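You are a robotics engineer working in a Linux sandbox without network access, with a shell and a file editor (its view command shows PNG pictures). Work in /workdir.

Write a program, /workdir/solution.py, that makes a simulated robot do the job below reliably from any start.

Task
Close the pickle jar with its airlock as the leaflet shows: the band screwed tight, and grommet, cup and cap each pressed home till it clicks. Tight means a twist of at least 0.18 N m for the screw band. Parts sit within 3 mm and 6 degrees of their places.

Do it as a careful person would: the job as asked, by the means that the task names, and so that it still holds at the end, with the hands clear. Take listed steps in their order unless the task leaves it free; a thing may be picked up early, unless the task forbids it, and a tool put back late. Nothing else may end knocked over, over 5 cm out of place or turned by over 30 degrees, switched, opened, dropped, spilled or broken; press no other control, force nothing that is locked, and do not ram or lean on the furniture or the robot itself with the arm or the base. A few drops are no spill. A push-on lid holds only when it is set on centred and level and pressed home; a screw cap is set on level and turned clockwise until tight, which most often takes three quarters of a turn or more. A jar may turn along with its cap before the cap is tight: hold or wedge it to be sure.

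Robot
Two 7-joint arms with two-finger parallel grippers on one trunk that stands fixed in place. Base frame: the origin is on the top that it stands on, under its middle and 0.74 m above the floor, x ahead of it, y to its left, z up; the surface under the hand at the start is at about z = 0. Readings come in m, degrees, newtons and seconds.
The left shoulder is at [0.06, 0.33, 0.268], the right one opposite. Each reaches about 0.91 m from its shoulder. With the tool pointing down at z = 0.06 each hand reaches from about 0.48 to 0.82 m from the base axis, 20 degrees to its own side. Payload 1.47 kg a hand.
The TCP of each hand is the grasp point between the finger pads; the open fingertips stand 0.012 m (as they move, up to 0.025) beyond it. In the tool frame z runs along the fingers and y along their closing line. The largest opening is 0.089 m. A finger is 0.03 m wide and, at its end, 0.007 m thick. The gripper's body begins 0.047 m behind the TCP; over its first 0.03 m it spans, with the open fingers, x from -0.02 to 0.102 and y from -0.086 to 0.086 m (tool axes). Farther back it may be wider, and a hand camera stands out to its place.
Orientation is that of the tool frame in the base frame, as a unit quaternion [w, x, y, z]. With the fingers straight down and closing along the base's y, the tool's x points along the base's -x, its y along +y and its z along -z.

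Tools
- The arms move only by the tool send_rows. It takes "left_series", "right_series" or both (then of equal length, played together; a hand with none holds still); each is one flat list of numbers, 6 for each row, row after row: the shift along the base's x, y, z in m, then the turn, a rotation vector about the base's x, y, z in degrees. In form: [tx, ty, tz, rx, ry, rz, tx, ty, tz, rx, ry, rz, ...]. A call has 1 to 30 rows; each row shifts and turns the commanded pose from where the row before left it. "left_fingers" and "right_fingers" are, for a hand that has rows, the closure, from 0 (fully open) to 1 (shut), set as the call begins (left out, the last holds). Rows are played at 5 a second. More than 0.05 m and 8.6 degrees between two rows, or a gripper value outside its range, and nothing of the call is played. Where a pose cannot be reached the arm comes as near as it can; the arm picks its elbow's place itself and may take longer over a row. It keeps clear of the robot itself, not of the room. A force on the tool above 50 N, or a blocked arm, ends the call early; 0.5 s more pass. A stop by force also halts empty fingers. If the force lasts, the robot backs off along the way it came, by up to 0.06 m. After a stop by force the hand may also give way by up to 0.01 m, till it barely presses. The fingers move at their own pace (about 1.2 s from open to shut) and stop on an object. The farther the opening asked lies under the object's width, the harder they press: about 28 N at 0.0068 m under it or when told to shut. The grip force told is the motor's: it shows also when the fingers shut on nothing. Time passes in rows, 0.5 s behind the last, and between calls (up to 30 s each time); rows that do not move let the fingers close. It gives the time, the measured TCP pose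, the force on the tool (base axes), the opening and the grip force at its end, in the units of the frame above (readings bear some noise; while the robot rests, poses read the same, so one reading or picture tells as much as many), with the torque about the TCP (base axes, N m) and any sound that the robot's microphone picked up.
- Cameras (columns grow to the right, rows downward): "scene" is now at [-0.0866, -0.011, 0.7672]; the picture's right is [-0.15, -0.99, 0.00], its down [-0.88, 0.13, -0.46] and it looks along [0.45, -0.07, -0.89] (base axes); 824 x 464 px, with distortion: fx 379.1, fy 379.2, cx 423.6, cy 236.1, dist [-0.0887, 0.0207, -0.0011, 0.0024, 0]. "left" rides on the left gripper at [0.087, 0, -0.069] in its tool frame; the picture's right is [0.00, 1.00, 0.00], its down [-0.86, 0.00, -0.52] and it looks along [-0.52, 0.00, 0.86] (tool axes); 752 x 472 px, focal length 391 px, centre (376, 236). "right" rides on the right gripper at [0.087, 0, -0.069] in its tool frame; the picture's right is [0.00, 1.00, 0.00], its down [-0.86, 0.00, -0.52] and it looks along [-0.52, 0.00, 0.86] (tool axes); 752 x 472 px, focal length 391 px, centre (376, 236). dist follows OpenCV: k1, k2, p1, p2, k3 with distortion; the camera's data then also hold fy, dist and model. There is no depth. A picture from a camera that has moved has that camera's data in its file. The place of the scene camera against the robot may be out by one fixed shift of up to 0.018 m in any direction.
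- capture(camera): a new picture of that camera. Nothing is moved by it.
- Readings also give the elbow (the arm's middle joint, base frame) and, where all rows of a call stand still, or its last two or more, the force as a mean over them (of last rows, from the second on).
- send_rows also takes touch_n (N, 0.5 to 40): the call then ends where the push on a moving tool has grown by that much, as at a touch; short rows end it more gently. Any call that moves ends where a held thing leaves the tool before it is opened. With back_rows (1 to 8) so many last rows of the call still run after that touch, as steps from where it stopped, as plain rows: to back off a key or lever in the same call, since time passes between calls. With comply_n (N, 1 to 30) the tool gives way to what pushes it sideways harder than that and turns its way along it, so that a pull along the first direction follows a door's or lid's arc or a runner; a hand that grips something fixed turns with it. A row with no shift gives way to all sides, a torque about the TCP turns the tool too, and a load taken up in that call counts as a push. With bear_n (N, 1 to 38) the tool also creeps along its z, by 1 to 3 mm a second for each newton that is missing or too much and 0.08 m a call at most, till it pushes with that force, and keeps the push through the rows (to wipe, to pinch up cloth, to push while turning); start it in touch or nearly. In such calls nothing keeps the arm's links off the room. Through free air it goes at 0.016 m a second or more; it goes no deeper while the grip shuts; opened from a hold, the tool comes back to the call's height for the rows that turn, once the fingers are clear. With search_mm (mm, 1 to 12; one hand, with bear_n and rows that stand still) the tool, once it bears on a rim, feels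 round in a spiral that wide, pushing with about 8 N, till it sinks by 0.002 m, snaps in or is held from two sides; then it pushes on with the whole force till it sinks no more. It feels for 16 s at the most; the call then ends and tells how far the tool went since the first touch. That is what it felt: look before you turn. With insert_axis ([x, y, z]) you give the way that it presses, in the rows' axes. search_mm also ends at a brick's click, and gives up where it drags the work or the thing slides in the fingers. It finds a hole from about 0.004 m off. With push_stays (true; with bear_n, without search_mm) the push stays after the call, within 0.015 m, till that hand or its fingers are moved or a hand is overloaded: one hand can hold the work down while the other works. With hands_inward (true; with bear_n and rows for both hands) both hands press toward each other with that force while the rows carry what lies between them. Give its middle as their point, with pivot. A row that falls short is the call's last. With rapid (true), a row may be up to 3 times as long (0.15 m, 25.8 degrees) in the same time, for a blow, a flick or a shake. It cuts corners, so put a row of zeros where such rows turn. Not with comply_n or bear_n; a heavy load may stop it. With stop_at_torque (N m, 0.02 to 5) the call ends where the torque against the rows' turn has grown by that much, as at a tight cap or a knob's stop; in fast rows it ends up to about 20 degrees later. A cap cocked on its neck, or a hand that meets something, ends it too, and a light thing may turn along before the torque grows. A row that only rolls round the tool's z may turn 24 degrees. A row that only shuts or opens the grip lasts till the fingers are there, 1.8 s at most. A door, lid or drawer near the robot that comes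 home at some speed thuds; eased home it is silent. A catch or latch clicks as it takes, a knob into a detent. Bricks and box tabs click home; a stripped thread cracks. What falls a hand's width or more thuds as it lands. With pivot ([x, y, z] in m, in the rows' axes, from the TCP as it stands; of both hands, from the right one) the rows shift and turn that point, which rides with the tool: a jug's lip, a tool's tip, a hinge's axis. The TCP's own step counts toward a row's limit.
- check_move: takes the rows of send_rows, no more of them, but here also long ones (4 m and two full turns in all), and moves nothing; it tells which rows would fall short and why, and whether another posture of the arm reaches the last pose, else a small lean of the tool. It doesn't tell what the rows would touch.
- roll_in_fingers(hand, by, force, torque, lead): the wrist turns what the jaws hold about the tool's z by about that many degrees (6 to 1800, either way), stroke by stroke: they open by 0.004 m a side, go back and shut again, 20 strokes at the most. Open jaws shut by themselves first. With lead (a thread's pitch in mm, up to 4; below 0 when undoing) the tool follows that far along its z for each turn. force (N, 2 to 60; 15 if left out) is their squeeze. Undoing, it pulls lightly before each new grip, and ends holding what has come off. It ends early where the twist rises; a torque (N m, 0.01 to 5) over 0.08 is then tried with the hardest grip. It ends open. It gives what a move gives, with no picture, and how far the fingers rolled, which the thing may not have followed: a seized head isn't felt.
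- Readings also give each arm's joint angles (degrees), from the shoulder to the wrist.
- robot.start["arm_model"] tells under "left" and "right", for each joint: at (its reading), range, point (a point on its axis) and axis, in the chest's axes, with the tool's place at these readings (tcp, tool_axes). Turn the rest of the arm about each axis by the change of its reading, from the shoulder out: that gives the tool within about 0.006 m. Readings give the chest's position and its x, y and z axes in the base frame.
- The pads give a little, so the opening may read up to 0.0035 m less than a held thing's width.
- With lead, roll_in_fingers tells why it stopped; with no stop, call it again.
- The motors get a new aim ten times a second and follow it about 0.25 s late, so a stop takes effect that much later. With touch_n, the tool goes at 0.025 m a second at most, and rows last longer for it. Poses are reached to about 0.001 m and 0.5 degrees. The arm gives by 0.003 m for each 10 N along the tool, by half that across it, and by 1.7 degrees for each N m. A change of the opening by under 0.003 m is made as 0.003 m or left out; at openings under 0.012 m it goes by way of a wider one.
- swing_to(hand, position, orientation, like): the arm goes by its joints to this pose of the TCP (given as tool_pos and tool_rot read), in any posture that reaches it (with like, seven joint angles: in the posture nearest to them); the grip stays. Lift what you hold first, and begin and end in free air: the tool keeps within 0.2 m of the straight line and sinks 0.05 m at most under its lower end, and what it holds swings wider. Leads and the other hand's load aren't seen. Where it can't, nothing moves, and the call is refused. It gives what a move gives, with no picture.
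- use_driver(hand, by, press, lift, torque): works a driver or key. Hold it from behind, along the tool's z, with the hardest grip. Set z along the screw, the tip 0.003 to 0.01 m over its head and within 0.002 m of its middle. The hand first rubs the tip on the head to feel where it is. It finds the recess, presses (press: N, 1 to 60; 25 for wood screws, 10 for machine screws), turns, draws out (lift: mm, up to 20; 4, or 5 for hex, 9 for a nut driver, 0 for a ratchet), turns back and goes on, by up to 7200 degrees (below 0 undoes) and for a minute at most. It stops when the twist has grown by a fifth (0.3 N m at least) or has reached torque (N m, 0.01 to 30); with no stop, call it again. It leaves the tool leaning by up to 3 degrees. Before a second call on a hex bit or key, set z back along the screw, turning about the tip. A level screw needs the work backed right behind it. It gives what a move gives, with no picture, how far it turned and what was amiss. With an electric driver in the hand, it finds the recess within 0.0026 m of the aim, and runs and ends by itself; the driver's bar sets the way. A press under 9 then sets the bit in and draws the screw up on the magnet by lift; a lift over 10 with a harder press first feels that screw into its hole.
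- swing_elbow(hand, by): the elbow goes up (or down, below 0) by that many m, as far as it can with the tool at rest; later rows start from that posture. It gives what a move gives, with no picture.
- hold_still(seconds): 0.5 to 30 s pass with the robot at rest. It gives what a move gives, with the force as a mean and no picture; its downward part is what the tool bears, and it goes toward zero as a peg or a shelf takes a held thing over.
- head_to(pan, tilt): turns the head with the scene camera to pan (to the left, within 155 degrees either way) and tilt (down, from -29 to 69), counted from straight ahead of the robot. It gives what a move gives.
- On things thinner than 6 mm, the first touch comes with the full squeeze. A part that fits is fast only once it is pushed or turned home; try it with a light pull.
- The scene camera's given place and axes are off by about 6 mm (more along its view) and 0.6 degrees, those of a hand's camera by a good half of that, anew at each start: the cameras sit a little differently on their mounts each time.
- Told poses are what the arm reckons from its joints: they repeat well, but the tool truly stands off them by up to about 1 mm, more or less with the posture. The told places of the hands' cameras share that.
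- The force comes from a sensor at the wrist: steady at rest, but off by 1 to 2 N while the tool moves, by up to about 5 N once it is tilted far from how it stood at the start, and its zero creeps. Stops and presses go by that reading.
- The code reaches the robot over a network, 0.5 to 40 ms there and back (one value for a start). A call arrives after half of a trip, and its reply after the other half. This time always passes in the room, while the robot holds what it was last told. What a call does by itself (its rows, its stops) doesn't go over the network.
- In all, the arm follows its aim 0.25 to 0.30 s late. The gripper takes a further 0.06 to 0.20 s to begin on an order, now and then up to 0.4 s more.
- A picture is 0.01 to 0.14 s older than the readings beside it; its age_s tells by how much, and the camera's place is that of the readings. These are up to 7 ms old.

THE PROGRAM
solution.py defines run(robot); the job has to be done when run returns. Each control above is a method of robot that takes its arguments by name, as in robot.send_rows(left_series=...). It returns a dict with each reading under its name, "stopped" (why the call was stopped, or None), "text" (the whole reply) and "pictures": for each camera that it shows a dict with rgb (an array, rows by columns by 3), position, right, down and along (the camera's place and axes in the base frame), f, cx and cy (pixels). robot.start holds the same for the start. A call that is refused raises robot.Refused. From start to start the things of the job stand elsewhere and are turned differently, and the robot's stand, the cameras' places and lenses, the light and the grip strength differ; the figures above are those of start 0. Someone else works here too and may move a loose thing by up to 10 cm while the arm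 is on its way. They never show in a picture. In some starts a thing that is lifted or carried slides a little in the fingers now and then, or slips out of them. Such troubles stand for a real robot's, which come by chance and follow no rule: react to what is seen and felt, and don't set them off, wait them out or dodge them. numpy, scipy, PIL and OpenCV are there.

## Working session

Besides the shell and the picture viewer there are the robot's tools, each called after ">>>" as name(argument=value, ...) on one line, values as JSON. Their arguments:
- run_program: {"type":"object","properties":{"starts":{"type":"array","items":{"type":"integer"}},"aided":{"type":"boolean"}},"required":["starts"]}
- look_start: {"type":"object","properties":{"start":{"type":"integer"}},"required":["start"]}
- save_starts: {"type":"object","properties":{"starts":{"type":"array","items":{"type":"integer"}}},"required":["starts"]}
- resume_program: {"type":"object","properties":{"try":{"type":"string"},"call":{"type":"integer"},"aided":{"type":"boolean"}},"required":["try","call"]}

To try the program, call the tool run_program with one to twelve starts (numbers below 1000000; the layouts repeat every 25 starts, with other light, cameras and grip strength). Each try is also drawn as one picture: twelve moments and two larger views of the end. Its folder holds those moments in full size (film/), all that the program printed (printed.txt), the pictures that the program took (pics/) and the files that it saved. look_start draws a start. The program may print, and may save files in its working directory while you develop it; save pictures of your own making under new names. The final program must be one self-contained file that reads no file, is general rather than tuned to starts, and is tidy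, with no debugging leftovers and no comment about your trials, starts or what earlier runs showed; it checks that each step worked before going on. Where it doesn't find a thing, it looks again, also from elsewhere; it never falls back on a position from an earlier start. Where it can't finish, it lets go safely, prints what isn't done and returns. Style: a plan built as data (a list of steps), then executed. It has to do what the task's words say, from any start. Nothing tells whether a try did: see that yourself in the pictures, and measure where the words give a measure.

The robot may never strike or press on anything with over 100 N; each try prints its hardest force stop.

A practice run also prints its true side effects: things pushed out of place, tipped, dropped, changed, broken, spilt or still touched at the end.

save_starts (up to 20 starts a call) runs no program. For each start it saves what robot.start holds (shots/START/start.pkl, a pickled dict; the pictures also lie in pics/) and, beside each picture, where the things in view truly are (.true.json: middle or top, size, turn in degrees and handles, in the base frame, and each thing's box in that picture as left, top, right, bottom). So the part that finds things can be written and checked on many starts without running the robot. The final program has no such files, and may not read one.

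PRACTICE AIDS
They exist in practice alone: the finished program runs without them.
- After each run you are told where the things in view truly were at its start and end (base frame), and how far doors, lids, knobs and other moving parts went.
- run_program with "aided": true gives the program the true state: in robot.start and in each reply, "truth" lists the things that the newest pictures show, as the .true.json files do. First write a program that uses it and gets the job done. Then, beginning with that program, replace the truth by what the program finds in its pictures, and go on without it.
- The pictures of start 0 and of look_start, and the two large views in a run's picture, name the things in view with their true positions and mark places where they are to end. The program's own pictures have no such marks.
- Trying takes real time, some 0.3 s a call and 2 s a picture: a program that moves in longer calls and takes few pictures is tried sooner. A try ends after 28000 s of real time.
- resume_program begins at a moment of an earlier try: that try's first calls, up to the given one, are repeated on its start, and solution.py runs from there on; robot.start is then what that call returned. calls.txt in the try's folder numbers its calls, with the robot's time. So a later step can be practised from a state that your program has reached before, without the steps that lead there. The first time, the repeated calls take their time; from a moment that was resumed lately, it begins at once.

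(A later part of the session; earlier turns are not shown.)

```bash
cd /workdir; cat src/i_job.py
```

```text
# ----------------------------------------------------------------------------------------------
# The steps of the job
# ----------------------------------------------------------------------------------------------
FIRM, FIRM_ENOUGH = 0.33, 0.26   # N m: the twist aimed at and the least accepted, both well over the 0.18 asked
PITCH, BAND_TRAVEL = 0.004, 0.0066
PUSHES = (8, 13, 18, 23, 28, 33, 37, 41, 44, 46, 47, 48)   # N
GIVE = np.array([0.12, 0.12, 0.26]) * MM                   # a little less than the arm yields for each newton
GRACE = 1.6 * MM                                           # how much deeper than planned a part may lie in the fingers


class Job:
    def __init__(self, robot):
        self.rig, self.scene = Rig(robot), Scene()
        self.arms = Arms(self.rig, self.scene)
        self.eyes, self.planner = Eyes(self.arms), Planner(self.arms)
        self.surveyed, self.checked, self.fastened = False, False, set()
        self.snaps_before = {}   # how many clicks had been heard when each part was set on

    @property
    def hand(self):
        return self.arms.hand

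    def survey(self):
        self.arms.hand = "right"
        self.arms.switch_to("left")
        self.eyes.survey()
        self.eyes.locate_jar()
        self.surveyed = True

    def mount(self, part):
        """Finds a part, picks it up, sets it on its seat and sees that it is there."""
        if self.arms.load and (self.arms.load.part is not part or self.arms.load.tries >= 2):
            self.lay_down()
        if not self.arms.load:
            pose = self.eyes.locate(part)
            if self.scene.is_seated(part, pose):
                return self.scene.mount(part)
            picks = self.planner.picks_for_jar(part, pose)
            if not picks:
                return self.rearrange(part, pose)
            self.take(part, picks)
        self.set_on(part)
        self.see_seated(part)

    def rearrange(self, part, pose):
        """Lays a part that can't go on the jar as it lies, or the neighbour that is in its way, on a free spot."""
        picks = self.planner.picks_for_table(part, pose)
        neighbours = [other for other, at in self.scene.loose.items() if other is not part and norm(at.p - pose.p) < 0.09]
        for other in sorted(neighbours, key=lambda other: norm(self.scene.loose[other].p - pose.p)):
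            if not picks:
                part, picks = other, self.planner.picks_for_table(other, self.eyes.locate(other))
        self.take(part, picks)
        self.lay_down()

    def take(self, part, picks):
        arms, rig = self.arms, self.rig
        for pick in picks[:8]:
            arms.switch_to(pick.hand)
            self.open_to(pick.opening)
            goal = pick.pose @ pick.grasp.tool
            if arms.travel(pick.posture) and arms.can_glide(goal):
                break
        else:
            raise Setback(f"no hand can get at the {part.name}")
        if arms.glide(goal.shifted(HOVER * way_off(goal)), touch_n=6):
            raise Setback(f"something is in the way above the {part.name}")
        pose = self.scene.refit(part, pick.pose, [self.eyes.picture()])
        if pose is None:
            raise Setback(f"the {part.name} is no longer where it was")
        self.scene.loose[part], goal, width = pose, pose @ pick.grasp.tool, pick.grasp.width
        arms.glide(goal.shifted(0.7 * HOVER * way_off(goal)))
        if self.feel_to(goal, 1.5 * MM) > 2.5 * MM:
            raise Setback(f"the fingers met something beside the {part.name}")
        rig.fingers(self.hand, width - part.pinch)
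        if not arms.grips(part, width):
            rig.fingers(self.hand, pick.opening)
            raise Setback(f"the fingers missed the {part.name}")
        hold = arms.pose().inverse() @ pose
        hold = Pose(hold.p * [1, 0, 1], align(hold.R[:, 1], EY) @ hold.R)
        arms.load = Load(part, hold, width, rig.width(self.hand))
        del self.scene.loose[part]
        arms.glide(goal.shifted(HOVER * way_off(goal)), 0.008)
        self.eyes.measure_hold()
        arms.rise_to(self.top() + 0.02)

    def top(self):
        return self.scene.tower().hull()[:, 2].max() if self.scene.jar else JAR_HEIGHT

    def open_to(self, width):
        if abs(self.rig.width(self.hand) - width) > 0.002:
            self.rig.fingers(self.hand, width)

    def feel_to(self, goal, step=MM):
        """Moves gently toward a pose till something resists; tells how much of the way is left."""
        for _ in range(4):
            left = norm(self.arms.pose().p - goal.p)
            if not self.arms.glide(goal, step, touch_n=3.5) or left - norm(self.arms.pose().p - goal.p) < 0.7 * MM:
                break
        return norm(self.arms.pose().p - goal.p)

    def come_over(self, ways):
        """Goes to the start of the first way down that the arm can take; gives its goal, or None."""
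        for _, goal, q in ways[:5]:
            if self.arms.travel(q) and self.arms.space().line(self.arms.posture(), goal, NO_BALLS):
                return goal
        return None

    def see_on_jar(self, part):
        """Measures a part that should be on the jar, or the jar's neck, from where the hand is."""
        scene = self.scene
        height = scene.mounted.get(part, part.seat) if part else None
        others = [Body(p.shape, scene.on_jar(h)) for p, h in scene.mounted.items() if p is not part and not p.clear]
        body = Body(part.shape, scene.on_jar(height)) if part else scene.neck()
        screens = others + [scene.neck()] * (part in (GUARD, SEAL))
        pictures = self.eyes.peer_at(body, screens)
        if not pictures:
            raise Setback("there is no view of the jar's top")
        before = scene.jar
        if not scene.fit_tower(pictures, 0.2 * MM):
            scene.jar_is_sure = False
        body = Body(body.shape, body.pose.shifted(scene.jar.p - before.p))
        seen = fit(body, pictures, leeway((3, 3, 1.5), (2, 2, .01) if part else UPRIGHT), screens, 4 * MM, 0.2 * MM)
        good = seen.support > 0.4 and (part is None or scene.is_seated(part, seen.pose))
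        return seen.pose if good else None

    def set_on(self, part):
        """Brings the part in the hand onto its seat and lets it go."""
        arms, rig, scene, load = self.arms, self.rig, self.scene, self.arms.load
        load.tries += scene.jar_is_sure
        if not scene.jar_is_sure:
            self.eyes.locate_jar()
        fall = self.planner.fall(part, load.hold.inverse(), load.width, GRACE)
        goal = fall is not None and self.come_over(self.planner.placings(self.hand, part, load.hold.inverse(), load.width, fall))
        if not goal:
            self.lay_down()
            raise Setback(f"the {part.name} can't go on the jar as it is held")
        base = self.see_on_jar(part.onto)
        if base is None:
            if scene.jar_is_sure and part.onto and part.onto not in self.fastened:
                scene.unmount(part.onto)
            raise Setback(f"the seat of the {part.name} is not where it was")
        rim = part.seat + part.sinks - part.shape.height / 2
        seat = (base.p + base.axis * (rim - base.p[2])) * [1, 1, 0] + part.seat * UP

        def tool_at(height):
            held = goal @ load.hold
            return Pose(seat + height * UP, align(held.axis, UP) @ held.R) @ load.hold.inverse()

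        def height():
            return (arms.pose() @ load.hold).p[2] - seat[2]

        arms.glide(tool_at(part.sinks + 0.016))
        self.eyes.measure_hold()
        fall = self.planner.fall(part, load.hold.inverse(), load.width, GRACE)
        if fall is None:
            raise Setback(f"the {part.name} has slid in the fingers")
        arms.glide(tool_at(part.sinks + 0.005), 0.004)
        self.snaps_before[part], in_reach = rig.snaps, fall < 6 * MM
        if self.feel_to(tool_at(fall - 6.5 * MM * in_reach)) < MM and in_reach:
            scene.jar_is_sure = False
            raise Setback(f"the {part.name} met no seat")
        blocked = fall + max((part.sinks - fall) / 2, 1.5 * MM)
        if height() > min(blocked, fall + 3 * MM):
            rig.stay(self.hand, 5, bear_n=8, search_mm=3, insert_axis=[0, 0, -1])
            arms.check_load()
            if height() > blocked:
                raise Setback(f"the {part.name} does not go down on its seat")
            arms.glide(arms.pose().shifted(max(fall - height(), 0.5 * MM) * UP), 2 * MM)
        self.let_go(scene.on_jar(part.seat))

    def let_go(self, pose):
        load = self.arms.load
        self.rig.fingers(self.hand, load.width + LET_GO)
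        self.arms.load, self.scene.loose[load.part] = None, pose
        self.withdraw()

    def withdraw(self):
        """Takes the hand up from where it has worked; empty fingers then open, out of the camera's way."""
        arms = self.arms
        tops = [Body(part.shape, pose).hull()[:, 2].max() for part, pose in self.scene.loose.items()]
        arms.rise_to(max([self.top()] + tops) + 0.02, way_off(arms.pose()))
        if not arms.load and self.rig.width(self.hand) < 0.02 and arms.space().tool_gap(arms.pose(), hand_balls(0.05)) > 0.01:
            self.open_to(0.05)

    def has_clicked(self, part):
        return self.rig.snaps > self.snaps_before.setdefault(part, self.rig.snaps)

    def see_seated(self, part):
        self.scene.mount(part)
        if self.see_on_jar(part) is None and not self.has_clicked(part):
            self.scene.unmount(part)
            raise Setback(f"the {part.name} is not seen on its seat")

    def lay_down(self):
        """Lays the part in the hand on a free spot of the table."""
        load = self.arms.load
        goal = self.come_over(self.planner.layings(self.hand, load.part, load.hold.inverse(), load.width))
        if goal is None:
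            raise Setback(f"there is no place to lay the {load.part.name}")
        self.feel_to(goal, 2 * MM)
        self.let_go(self.arms.pose() @ load.hold)

    def reach_over(self, part, opening, ways_for):
        """Brings the better placed hand over a part on the jar and measures it; gives the way's goal and the part's pose."""
        if self.arms.load:
            self.lay_down()
        if not self.scene.jar_is_sure:
            self.eyes.locate_jar()
        options = {hand: ways_for(hand) for hand in HANDS}
        for hand in sorted(HANDS, key=lambda h: options[h][0][0] + 0.7 * (h != self.hand) if options[h] else np.inf):
            if options[hand]:
                self.arms.switch_to(hand)
                self.open_to(opening)
                goal = self.come_over(options[hand])
                if goal:
                    pose = self.see_on_jar(part)
                    if pose is None:
                        if self.scene.jar_is_sure:
                            self.scene.unmount(part)
                        raise Setback(f"the {part.name} is not seen on its seat")
                    return goal, pose
        raise Setback(f"no hand can get over the {part.name}")

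    def press(self, part, opening):
        """Presses on a part's top with the fingertips till it clicks."""
        if not self.has_clicked(part):
            tool = Pose((part.shape.height / 2 + fingertip(opening)) * UP, TOOL_DOWN)
            goal, pose = self.reach_over(part, opening, lambda hand: self.planner.ways_onto(
                hand, self.scene.on_jar(part.seat), tool, 0.025, hand_balls(opening)))
            goal = Pose(pose.to_world(tool.p * UP), goal.R)
            self.arms.glide(goal.shifted(0.012 * UP))
            if not MM < self.feel_to(goal.shifted(-0.005 * UP)) < 0.009:
                raise Setback(f"the fingertips did not meet the {part.name} where they should")
            self.bear_down(part)
            self.arms.glide(goal.shifted(0.025 * UP), 0.005)
        if not self.has_clicked(part):
            raise Setback(f"the {part.name} did not click")
        self.fastened.add(part)
        self.scene.mounted[part] = part.seat - MM

    def bear_down(self, part):
        """Pushes harder by degrees, giving way sideways so that the push stays straight, till a click is heard."""
        unloaded, shifts = self.rig.force(self.hand) * [1, 1, 0], []
        for push in PUSHES:
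            shifts.append(GIVE * (self.rig.force(self.hand) - unloaded - push * UP))
            if self.rig.rows(self.hand, [*shifts[-1], 0, 0, 0] + [0] * 12):
                return
            if self.has_clicked(part):
                break
        self.rig.rows(self.hand, [*(-np.sum(shifts, 0) / 5), 0, 0, 0] * 5)

    def screw(self, part):
        """Turns the band clockwise in strokes till the wrist feels it tight."""
        rig, arms = self.rig, self.arms
        width = 2 * part.shape.radius
        opening, tool = width + 0.014, Pose((fingertip(width) + 2.5 * MM - part.shape.height / 2) * UP, TOOL_DOWN)
        goal, pose = self.reach_over(part, opening, lambda hand: self.planner.strokes(hand, part, tool, opening))
        goal = Pose(pose.p + tool.p, goal.R)
        arms.glide(goal.shifted(0.025 * UP))
        if self.feel_to(goal) > 2.5 * MM:
            raise Setback("the fingers met something beside the band")
        sweep = self.planner.sweep(self.hand, arms.posture(), opening)
        if sweep < 45:
            raise Setback("there is no room to turn the band")
        turned, snug, twist, lead = 0, False, 0, 0
        while twist < FIRM_ENOUGH and turned < 1100:
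            arms.glide(goal.shifted(-lead * UP))
            slack = rig.moment(self.hand)[2]
            rig.fingers(self.hand, width - part.pinch)
            if not arms.grips(part, width):
                rig.fingers(self.hand, opening)
                raise Setback("the fingers missed the band")
            if snug:
                twist, snug = self.tighten(slack), False
            else:
                row = [0, 0, -PITCH * sweep / 30 / 360, 0, 0, -sweep / 30]
                snug = bool(rig.rows(self.hand, row * 30, stop_at_torque=0.12))
            turned += max(np.degrees(-to_rotvec(arms.pose().R @ goal.R.T)[2]), 10)
            lead = min(PITCH * turned / 360, pose.p[2] - part.seat + BAND_TRAVEL)
            self.scene.mounted[part] = pose.p[2] - lead
            rig.fingers(self.hand, opening)
        self.withdraw()
        self.scene.mounted[part] = part.seat - BAND_TRAVEL
        if self.see_on_jar(part) is None:
            self.scene.unmount(part)
            raise Setback("the band has not gone down its thread")
        if twist < FIRM_ENOUGH:
            raise Setback("the band does not come tight")
        print(f"The band is tight at {twist:.2f} N m.")
        self.fastened.add(part)

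    def tighten(self, slack):
        """Turns on in small steps, at last bearing down in case the jar turns along; gives the twist that then stands."""
        twist = 0
        for step in range(12):
            self.rig.rows(self.hand, [0, 0, 0, 0, 0, -0.7] * 2 + [0] * 6, **({"bear_n": 8} if step >= 7 else {}))
            twist = self.rig.moment(self.hand)[2] - slack
            if twist >= FIRM:
                break
        return twist

    def check(self):
        """Looks the whole airlock over from two sides."""
        self.scene.jar_is_sure = False
        self.eyes.locate_jar()
        self.checked = True

    def recover(self):
        try:
            self.withdraw()
        except (Setback, self.rig.robot.Refused) as trouble:
            print(f"While backing off: {trouble}")

    def finish(self):
        """Lets go of what is held, and takes the hands clear."""
        for action in (self.lay_down,) * bool(self.arms.load) + (self.withdraw, self.arms.park):
            try:
                action()
            except (Setback, self.rig.robot.Refused) as trouble:
                print(f"While finishing: {trouble}")


# ----------------------------------------------------------------------------------------------
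# The plan
# ----------------------------------------------------------------------------------------------
@dataclass(eq=False)
class Step:
    words: str
    action: object
    arguments: tuple
    is_done: object
    tries: int = 6


def mounting(part):
    return Step(f"set the {part.name} on", Job.mount, (part,), lambda job: part in job.scene.mounted, 8)


def fastening(words, action, part, *more):
    return Step(words, action, (part, *more), lambda job: part in job.fastened)


PLAN = [
    Step("find the jar and the parts", Job.survey, (), lambda job: job.surveyed, 2),
    mounting(GUARD),
    mounting(SEAL),
    mounting(LID),
    mounting(BAND),
    fastening("screw the band tight", Job.screw, BAND),
    mounting(GROMMET),
    fastening("press the grommet home", Job.press, GROMMET, 0.0),
    mounting(CUP),
    fastening("press the cup home", Job.press, CUP, 0.022),
    mounting(BELL),
    mounting(CAP),
    fastening("press the cap home", Job.press, CAP, 0.012),
    Step("look the airlock over", Job.check, (), lambda job: job.checked, 2),
]


def run(robot):
    job, tried = Job(robot), []
    while True:
        left = [step for step in PLAN if not step.is_done(job)]
        if not left or tried.count(left[0]) == left[0].tries:
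            break
        tried.append(left[0])
        try:
            left[0].action(job, *left[0].arguments)
        except (Setback, robot.Refused) as trouble:
            print(f"Setback while trying to {left[0].words}: {trouble}")
            job.recover()
    job.finish()
    print("Not done: " + "; ".join(step.words for step in left) if left else "The jar is closed with its airlock.")
```

```bash
cd /workdir; cat src/a_geom.py src/b1_shapes.py src/b3_things.py
```

```text
"""Close the pickle jar with its airlock: find each part with the cameras, fit it and check it."""
from copy import copy
from dataclasses import dataclass
from itertools import islice, product

import cv2
import numpy as np
from scipy.spatial.transform import Rotation

# ----------------------------------------------------------------------------------------------
# Geometry and kinematics
# ----------------------------------------------------------------------------------------------
MM = 0.001
EX, EY, UP = np.eye(3)
HANDS = ("left", "right")
OTHER = {"left": "right", "right": "left"}
TOOL_DOWN = np.diag([-1.0, 1.0, -1.0])
OPEN = 0.0889

SHOULDER = {"left": np.array([0.06, 0.33, 0.268]), "right": np.array([0.06, -0.33, 0.268])}
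JOINT_SIGN = {"left": np.array([-1.0, 1, -1, 1, -1, 1, -1]), "right": np.ones(7)}
JOINT_LOW = np.radians([-175, -116, -175, -3, -175, -95, -175])
JOINT_HIGH = np.radians([175, 118, 175, 181, 175, 178, 175])
UPPER_ARM = np.array([0.0525, 0, 0.293])
FOREARM = np.array([-0.0775, 0, 0.3425])
WRIST = np.array([-0.076, 0, 0.097])
FLANGE_TO_TCP = 0.1498
FLANGE_TO_TOOL = np.diag([-1.0, -1.0, 1.0])


def first(items):
    return items[0]


def unit(v):
    v = np.asarray(v, float)
    return v / (np.linalg.norm(v, axis=-1, keepdims=True) + 1e-12)


def norm(v):
    return np.linalg.norm(v, axis=-1)


def turn(axis, degrees):
    return Rotation.from_rotvec(unit(axis) * np.radians(degrees)).as_matrix()


def from_rotvec(v):
    return Rotation.from_rotvec(v).as_matrix()


def to_rotvec(R):
    return Rotation.from_matrix(R).as_rotvec()


def angle_between(a, b):
    return np.degrees(np.arctan2(norm(np.cross(a, b)), np.dot(a, b)))


def align(a, b):
    """The smallest rotation that takes direction a to direction b."""
    axis = np.cross(a, b)
    return turn(axis if norm(axis) > 1e-9 else across(a)[0], angle_between(a, b))


def across(axis):
    """Two unit vectors at right angles to an axis and to each other."""
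    u = unit(np.cross(axis, EX if abs(axis[0]) < 0.8 else EY))
    return u, np.cross(axis, u)


def heading(degrees):
    return np.array([np.cos(np.radians(degrees)), np.sin(np.radians(degrees)), 0.0])


@dataclass
class Pose:
    p: np.ndarray
    R: np.ndarray

    def to_world(self, points):
        return points @ self.R.T + self.p

    def to_local(self, points):
        return (points - self.p) @ self.R

    def __matmul__(self, other):
        return Pose(self.to_world(other.p), self.R @ other.R)

    def inverse(self):
        return Pose(-self.p @ self.R, self.R.T)

    def shifted(self, by):
        return Pose(self.p + by, self.R)

    def turned(self, R, about=None):
        about = self.p if about is None else about
        return Pose(about + R @ (self.p - about), R @ self.R)

    @property
    def axis(self):
        return self.R[:, 2]

    @property
    def tilt(self):
        return angle_between(self.axis, UP)

    def toward(self, other, share):
        return Pose(self.p + share * (other.p - self.p), from_rotvec(share * to_rotvec(other.R @ self.R.T)) @ self.R)


def standing(place, axis=UP):
    return Pose(np.array(place, float), align(UP, axis))


def planar_turns(angles, i, j):
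    R = np.zeros(np.shape(angles) + (3, 3))
    R[..., 3 - i - j, 3 - i - j] = 1
    R[..., i, i] = R[..., j, j] = np.cos(angles)
    R[..., j, i] = np.sin(angles)
    R[..., i, j] = -R[..., j, i]
    return R


def about_z(angles):
    return planar_turns(angles, 0, 1)


def about_y(angles):
    return planar_turns(angles, 2, 0)


def link_frames(hand, q):
    """Origins and axes of the seven links, the last being the tool, for one or many postures."""
    q = np.asarray(q) * JOINT_SIGN[hand]
    R = [about_z(q[..., 0])]
    for k in range(1, 7):
        R.append(R[-1] @ (about_y if k % 2 else about_z)(q[..., k]))
    R[6] = R[6] @ FLANGE_TO_TOOL
    shoulder = SHOULDER[hand] + 0 * R[0][..., 0]
    elbow = shoulder + R[2] @ UPPER_ARM
    wrist = elbow + R[3] @ FOREARM
    tcp = wrist + R[5] @ WRIST + R[6][..., 2] * FLANGE_TO_TCP
    return [shoulder, shoulder, elbow, elbow, wrist, wrist, tcp], R


def tool_pose(hand, q):
    origins, axes = link_frames(hand, q)
    return Pose(origins[6], axes[6])


def postures_for(hand, pose, samples=240):
    """Elbow-up postures that reach a pose, in closed form for each angle of the last joint."""
    q7 = np.linspace(JOINT_LOW[6], JOINT_HIGH[6], samples)
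    R6 = pose.R @ FLANGE_TO_TOOL @ about_z(-q7)
    wrist = pose.p - pose.R[:, 2] * FLANGE_TO_TCP - R6 @ WRIST - SHOULDER[hand]
    a, b = norm(UPPER_ARM), norm(FOREARM)
    bend = (norm(wrist) ** 2 - a * a - b * b) / (2 * a * b)
    near = np.abs(bend) < 1
    q7, R6, u = q7[near], R6[near], unit(wrist[near])
    q4 = np.arccos(bend[near]) + np.arctan2(*UPPER_ARM[::2]) - np.arctan2(*FOREARM[::2])
    R4 = about_y(q4)
    v = unit(UPPER_ARM + R4 @ FOREARM)
    vx = np.cross(EY, v)
    lean = (R6[:, :, 1] * u).sum(1)
    side = R6[:, :, 1] - lean[:, None] * u
    cos = -(R4[:, :, 2] * v).sum(1) * lean / ((R4[:, :, 2] * vx).sum(1) * norm(side) + 1e-12)
    sin, side = np.sqrt(np.clip(1 - cos ** 2, 0, 1)), unit(side)
    found = []
    for swivel in (1, -1):
        ux = cos[:, None] * side + swivel * sin[:, None] * np.cross(u, side)
        R3 = np.stack([ux, np.cross(u, ux), u], 2) @ np.stack([vx, EY + 0 * v, v], 1)
        M = np.swapaxes(R3 @ R4, 1, 2) @ R6
        q5, q6 = np.arctan2(-M[:, 0, 1], M[:, 1, 1]), np.arctan2(-M[:, 2, 0], M[:, 2, 2])
        s = np.where(R3[:, 2, 0] < 0, 1.0, -1.0)
        q1, q3 = np.arctan2(s * R3[:, 1, 2], s * R3[:, 0, 2]), np.arctan2(s * R3[:, 2, 1], -s * R3[:, 2, 0])
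        q2 = s * np.arccos(np.clip(R3[:, 2, 2], -1, 1))
        found.append(np.stack([q1, q2, q3, q4, q5, q6, q7], 1)[np.abs(cos) <= 1])
    Q = np.vstack(found) * JOINT_SIGN[hand]
    return Q[within_limits(Q)]


def within_limits(q, margin=np.radians(2.0)):
    return ((q > JOINT_LOW + margin) & (q < JOINT_HIGH - margin)).all(-1)


def jacobian(hand, q):
    origins, R = link_frames(hand, q)
    axes = np.stack([R[j][..., 1 if j % 2 else 2] for j in range(7)], -2) * JOINT_SIGN[hand][:, None]
    levers = origins[6][..., None, :] - np.stack(origins, -2)
    return np.swapaxes(np.concatenate([np.cross(axes, levers), 0.3 * axes], -1), -1, -2), Pose(origins[6], R[6])


def follow_line(hand, q, goal):
    """Postures along a straight move, with the least joint motion as the arm makes it; None if it fails."""
    J, start = jacobian(hand, q)
    steps = int(max(norm(goal.p - start.p) / 0.012, norm(to_rotvec(goal.R @ start.R.T)) / 0.1)) + 1
    path, now = [np.array(q)], start
    for k in range(1, steps + 1):
        aim = start.toward(goal, k / steps)
        for _ in range(5):
            error = np.r_[aim.p - now.p, 0.3 * to_rotvec(aim.R @ now.R.T)]
            if norm(error) < 0.0005:
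                break
            q = q + J.T @ np.linalg.solve(J @ J.T + 1e-5 * np.eye(6), error)
            J, now = jacobian(hand, q)
        if norm(error) > 0.001 or not within_limits(q, np.radians(1.0)) or np.abs(q - path[-1]).max() > 0.3:
            return None
        path.append(q)


def fingertip(width):
    """How far the fingertips stand beyond the TCP at an opening."""
    return np.sqrt(0.055 ** 2 - (width / 2 - 0.009) ** 2) - 0.03004


# ----------------------------------------------------------------------------------------------
# Shapes: each tells its distance from points, what it hides, and which edges it shows to an eye
# ----------------------------------------------------------------------------------------------
def box_distance(points, half, rounding=0.0):
    d = np.abs(points) - (np.asarray(half) - rounding)
    return norm(np.maximum(d, 0)) + np.minimum(d.max(-1), 0) - rounding


def span_between(start, step, low, high):
    """The shares of a step between which a coordinate lies within two bounds."""
    step = np.where(np.abs(step) < 1e-9, 1e-9, step)
    a, b = (low - start) / step, (high - start) / step
    return np.maximum(np.minimum(a, b), 0), np.minimum(np.maximum(a, b), 1)


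def points_along(segments, spacing):
    """Evenly spaced points on straight segments, and their directions."""
    points, directions = [np.zeros((0, 3))], [np.zeros((0, 3))]
    for a, b in segments:
        count = int(np.clip(norm(b - a) / spacing, 1, 60))
        points.append(a + (b - a) * ((np.arange(count) + 0.5) / count)[:, None])
        directions.append(np.tile(unit(b - a), (count, 1)))
    return np.vstack(points), np.vstack(directions)


class Solid:
    """A body of revolution about z, made of tubes: inner radius, outer radius, bottom and top in mm.

    Its origin is halfway up. `squash` scales it along y, as a soft part is between the fingers.
    """

    def __init__(self, *tubes, squash=1.0):
        self.given, self.scale = tubes, np.array([1, squash, 1])
        self.tubes = np.array(tubes, float) * MM
        self.height, self.radius = self.tubes[:, 3].max(), self.tubes[:, 1].max()
        self.tubes[:, 2:] -= self.height / 2
        filled = {(r, z): self.filled_quarters(r, z) for r in np.unique(self.tubes[:, :2])
                  for z in np.unique(self.tubes[:, 2:]) if r > 0}
        ridges = np.array([corner for corner, count in filled.items() if count == 1])
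        self.creases = [corner for corner, count in filled.items()
                        if count == 1 or count == 3 and norm(ridges - corner).min() > 1.5 * MM]
        levels = np.unique(self.tubes[:, 2:])
        self.walls = [(self.tubes[(self.tubes[:, 2] <= a) & (self.tubes[:, 3] >= b), 1].max(), a, b)
                      for a, b in zip(levels, levels[1:]) if b - a > 1.5 * MM]
        ring = np.array([heading(a) for a in range(0, 360, 15)])
        self.hull = np.vstack([ring * tube[1] + UP * z for tube in self.tubes for z in tube[2:]]) * self.scale
        self.core = np.vstack([ring * (max(inner, outer / 3) + outer) / 2 + UP * (bottom + top) / 2
                               for inner, outer, bottom, top in self.tubes]) * self.scale
        self.middle = np.average([(a + b) / 2 for _, a, b in self.walls],
                                 weights=[r * r * (b - a) for r, a, b in self.walls]) * UP
        self.extent = max(2 * self.radius, self.height)

    def filled_quarters(self, r, z):
        around = [(r + dr, 0, z + dz) for dr in (-2e-5, 2e-5) for dz in (-2e-5, 2e-5)]
        return int((self.distance(np.array(around)) < 0).sum())

    def distance(self, points):
        r, z = norm(points[..., :2] / self.scale[:2])[..., None], points[..., 2:]
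        inner, outer, bottom, top = self.tubes.T
        dr, dz = np.maximum(np.where(inner > 0, inner - r, -1), r - outer), np.maximum(bottom - z, z - top)
        return (np.hypot(np.maximum(dr, 0), np.maximum(dz, 0)) + np.minimum(np.maximum(dr, dz), 0)).min(-1)

    def hides(self, points, eye, margin):
        start, step = points / self.scale, (eye - points) / self.scale
        nearest = -(start[:, :2] * step[:, :2]).sum(1) / ((step[:, :2] ** 2).sum(1) + 1e-12)
        hidden = np.zeros(len(points), bool)
        for inner, outer, bottom, top in self.tubes:
            a, b = span_between(start[:, 2], step[:, 2], bottom - margin, top + margin)
            ra, rb, least = (norm(start[:, :2] + s[:, None] * step[:, :2]) for s in (a, b, np.clip(nearest, a, b)))
            hidden |= (a < b) & (least < outer + margin) & (np.maximum(ra, rb) > inner - margin)
        return hidden

    def edges(self, eye, spacing):
        flat = (eye / self.scale)[:2]
        bearing, sides = np.degrees(np.arctan2(flat[1], flat[0])), []
        for r, bottom, top in self.walls:
            if norm(flat) > r:
                for sign in (-1, 1):
                    side = r * heading(bearing + sign * np.degrees(np.arccos(r / norm(flat))))
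                    sides.append((side + bottom * UP, side + top * UP))
        points, directions = ([part] for part in points_along(sides, spacing))
        for r, z in self.creases:
            a = np.linspace(0, 2 * np.pi, int(np.clip(2 * np.pi * r / spacing, 16, 120)), endpoint=False)
            points.append(np.c_[r * np.cos(a), r * np.sin(a), z + 0 * a])
            directions.append(np.c_[-np.sin(a), np.cos(a), 0 * a])
        points, directions = np.vstack(points) * self.scale, np.vstack(directions) * self.scale
        seen = ~self.hides(points, eye, -0.15 * MM)
        return points[seen], directions[seen]


class Block:
    """A box about its origin; it shows the edges of its top."""

    def __init__(self, *size):
        self.half = np.array(size) / 2
        self.hull = self.half * [(x, y, z) for z in (1, -1) for x, y in ((1, 1), (1, -1), (-1, -1), (-1, 1))]

    def distance(self, points):
        return box_distance(points, self.half)

    def hides(self, points, eye, margin):
        a, b = span_between(points, eye - points, -self.half - margin, self.half + margin)
        return a.max(1) < b.min(1)

    def edges(self, eye, spacing):
        return points_along(zip(self.hull[:4], np.roll(self.hull[:4], 1, 0)), spacing)


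class Flask:
    """A convex body on its origin, with rounded-square sections (half width and height in mm); it shows its silhouette."""

    def __init__(self, *sections, squareness=4.5):
        self.sections, self.squareness = np.array(sections) * MM, squareness
        ring = np.array([heading(a) for a in range(0, 360, 6)])
        ring /= self.spread(ring)[:, None]
        self.hull = np.vstack([ring * half + UP * z for half, z in self.sections])
        self.bounds = Solid(*[(0, 1.1 * a[0], a[1], b[1]) for a, b in zip(sections, sections[1:])])

    def spread(self, points):
        return (np.abs(points[..., :2]) ** self.squareness).sum(-1) ** (1 / self.squareness)

    def distance(self, points):
        half, z = self.sections.T
        side = np.maximum(self.spread(points) - half.max(), 0.75 * (
            self.spread(points) - np.interp(points[..., 2], z, half)))
        above = points[..., 2] - z[-1]
        return np.hypot(np.maximum(side, 0), np.maximum(above, 0)) + np.minimum(np.maximum(side, above), 0)

    def hides(self, points, eye, margin):
        lift = UP * self.bounds.height / 2
        return self.bounds.hides(points - lift, eye - lift, margin)

    def edges(self, eye, spacing):
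        rays = self.hull - eye
        along = unit(rays.mean(0))
        flat = rays @ np.transpose(across(along)) / (rays @ along)[:, None]
        corners = self.hull[cv2.convexHull(np.float32(flat), returnPoints=False).ravel()]
        return points_along(zip(corners, np.roll(corners, 1, 0)), spacing)


class Balls:
    """Balls given by centre and radius."""

    def __init__(self, balls):
        self.centres, self.radii = balls[:, :3], balls[:, 3]

    def hides(self, points, eye, margin):
        rays, centres = points - eye, self.centres - eye
        length = (rays ** 2).sum(1)[:, None]
        reach = rays @ centres.T
        share = np.clip(reach / length, 0, 1)
        return ((centres ** 2).sum(1) - 2 * share * reach + share ** 2 * length < (self.radii + margin) ** 2).any(1)


class Wires:
    """Bare straight edges."""

    def __init__(self, segments):
        self.segments = segments

    def edges(self, eye, spacing):
        return points_along(self.segments, spacing)


@dataclass
class Body:
    shape: object
    pose: Pose

    def distance(self, points):
        return self.shape.distance(self.pose.to_local(points))

    def hides(self, points, eye, margin=0.6 * MM):
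        return self.shape.hides(self.pose.to_local(points), self.pose.to_local(eye), margin)

    def hull(self):
        return self.pose.to_world(self.shape.hull)

    def may_hide(self, points, eye):
        """A quick test by bounding balls."""
        if not hasattr(self.shape, "hull"):
            return True
        middle = points.mean(0)
        radius = norm(self.shape.hull).max() + norm(points - middle).max()
        ray = middle - eye
        return norm(eye + np.clip((self.pose.p - eye) @ ray / (ray @ ray), 0, 1) * ray - self.pose.p) < radius + MM


def finger_blocks(tool, width):
    """Plates, backings and knuckles of a hand, as bodies that may hide things from a camera."""
    tip, y = fingertip(width), width / 2
    parts = [((.032, .007, .05), (0, y + .0035, tip - .025)), ((.02, .013, .042), (0, y + .0065, tip - .03)),
             ((.024, .06, .04), (0, y + .03, tip - .058))]
    return [Body(Block(*size), tool @ Pose(np.array(at) * [1, side, 1], np.eye(3)))
            for size, at in parts for side in (1, -1)]


# ----------------------------------------------------------------------------------------------
# The things of the job
# ----------------------------------------------------------------------------------------------
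@dataclass(eq=False)
class Part:
    name: str
    shape: Solid
    colour: Colour
    seat: float          # height of its middle once it is set on the jar
    sinks: float         # how far it goes down from the rim that takes it to its seat
    grips: tuple         # walls to take it by (bottom, top and radius in mm), the best first
    onto: "Part" = None  # the part that takes it, if not the jar's neck
    may_fall: float = 0  # how far above its seat it may be let go
    pinch: float = 0.008  # how far under its width the fingers are sent
    squeeze: float = 1   # the share of its width that is left then
    clear: bool = False  # whether it can be seen through
    rests: float = 0     # the tilt at which it is laid on the table
    mouth: float = 0     # radius of the opening underneath, if only that tells its ends apart


GUARD = Part("guard", Solid((0, 19.55, 0, 3.1), (0, 5.9, 0, 20.2), (0, 5.1, 0, 21)),
             Colour((-150, -110), (0.5, 9)), 0.127, 0.0235, ((3.1, 20.2, 5.9), (0, 3.1, 19.55)), may_fall=0.018)
SEAL = Part("seal", Solid((17, 19.3, 0, 7.7), (17, 24, 5.3, 7.7)),
            Colour((-45, -21), (0.66, 9)), 0.139, 0.0053, ((5.3, 7.7, 24),), may_fall=0.0036, pinch=0.048, squeeze=0.46)
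LID = Part("lid", Solid((7.85, 16, 0, 7), (7.85, 24, 4.2, 7), (7.85, 12.85, 0, 17.9)),
           Colour(saturation=(0, 0.11), brightness=(100, 999)), 0.148, 0.0042, ((7, 17.9, 12.85), (4.2, 7, 24)), SEAL)
BAND = Part("band", Solid((25, 27.4, 0, 16.9), (18.35, 27.4, 15.2, 16.9)),
            Colour((-92, -60), (0.58, 9), (50, 999)), 0.146, 0.0085, ((0, 16.9, 27.4),), LID)
GROMMET = Part("grommet", Solid((4.8, 6.8, 0, 16.8), (4.8, 11.4, 8.1, 16.8)),
               Colour(saturation=(0, 0.26), brightness=(0, 70)), 0.159, 0.007, ((8.1, 16.8, 11.4),), LID, squeeze=0.8)
CUP = Part("cup", Solid((0, 4.3, 0, 59.5), (0, 19, 20.2, 22.2), (17.2, 19, 20.2, 68)),
           Colour((50, 235), (0.02, 0.3), (85, 999)), 0.181, 0.0195, ((20.2, 68, 19),), GROMMET, clear=True, rests=90)
BELL = Part("bell", Solid((6.7, 10.35, 0, 30.4), (0, 10.35, 28, 30.4)),
            Colour((95, 145), (0.27, 9)), 0.194, 0.028, ((0, 30.4, 10.35),), CUP, may_fall=0.025, mouth=0.0067)
CAP = Part("cap", Solid((19.4, 22.05, 0, 11.9), (0, 21.25, 9.4, 13)),
           Colour((-21, 8), (0.58, 9)), 0.212, 0.0084, ((0, 11.9, 22.05),), CUP)
PARTS = (GUARD, SEAL, LID, BAND, GROMMET, CUP, BELL, CAP)

JAR = Flask((56, 0), (53.7, 95), (39, 114))
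JAR_COLOUR = Colour((-175, -55), (0.12, 0.7), (0, 175))
NECK = Solid((20.4, 23.9, 0, 23.4))
JAR_HEIGHT = 0.14
BOARD = Block(0.32, 0.08, 0.01)
BOARD_COLOUR = Colour((-88, -54), (0.15, 0.36), (115, 999))
SOCKET = Solid((4.6, 12.5, 0, 14))
SOCKET_OFFSET = 0.045
PAPER_COLOUR = Colour(saturation=(0, 0.19), brightness=(85, 999))
TABLE_COLOUR = Colour((-62, -34), (0.3, 0.62))
LEAFLET_WIDTH, LEAFLET_DEPTH, LEAFLET_HEIGHT = 0.42, 0.193, 0.267
FIXTURES = [Body(shape, standing([*place[:2], shape.height / 2])) for shape, place in (
    (Solid((0, 66, 0, 14), (0, 48, 0, 170)), SHOULDER["left"]), (Solid((0, 66, 0, 14), (0, 48, 0, 170)), SHOULDER["right"]),
    (Solid((0, 80, 0, 14), (0, 30, 0, 760)), (0, 0)))]
ALL_LOW_THINGS = Body(Block(3, 3, 0.3), standing([0, 0, 0]))
ANY_LEAFLET = Body(Block(0.4, 1, 2 * LEAFLET_HEIGHT), standing([0.56, 0, 0]))
```

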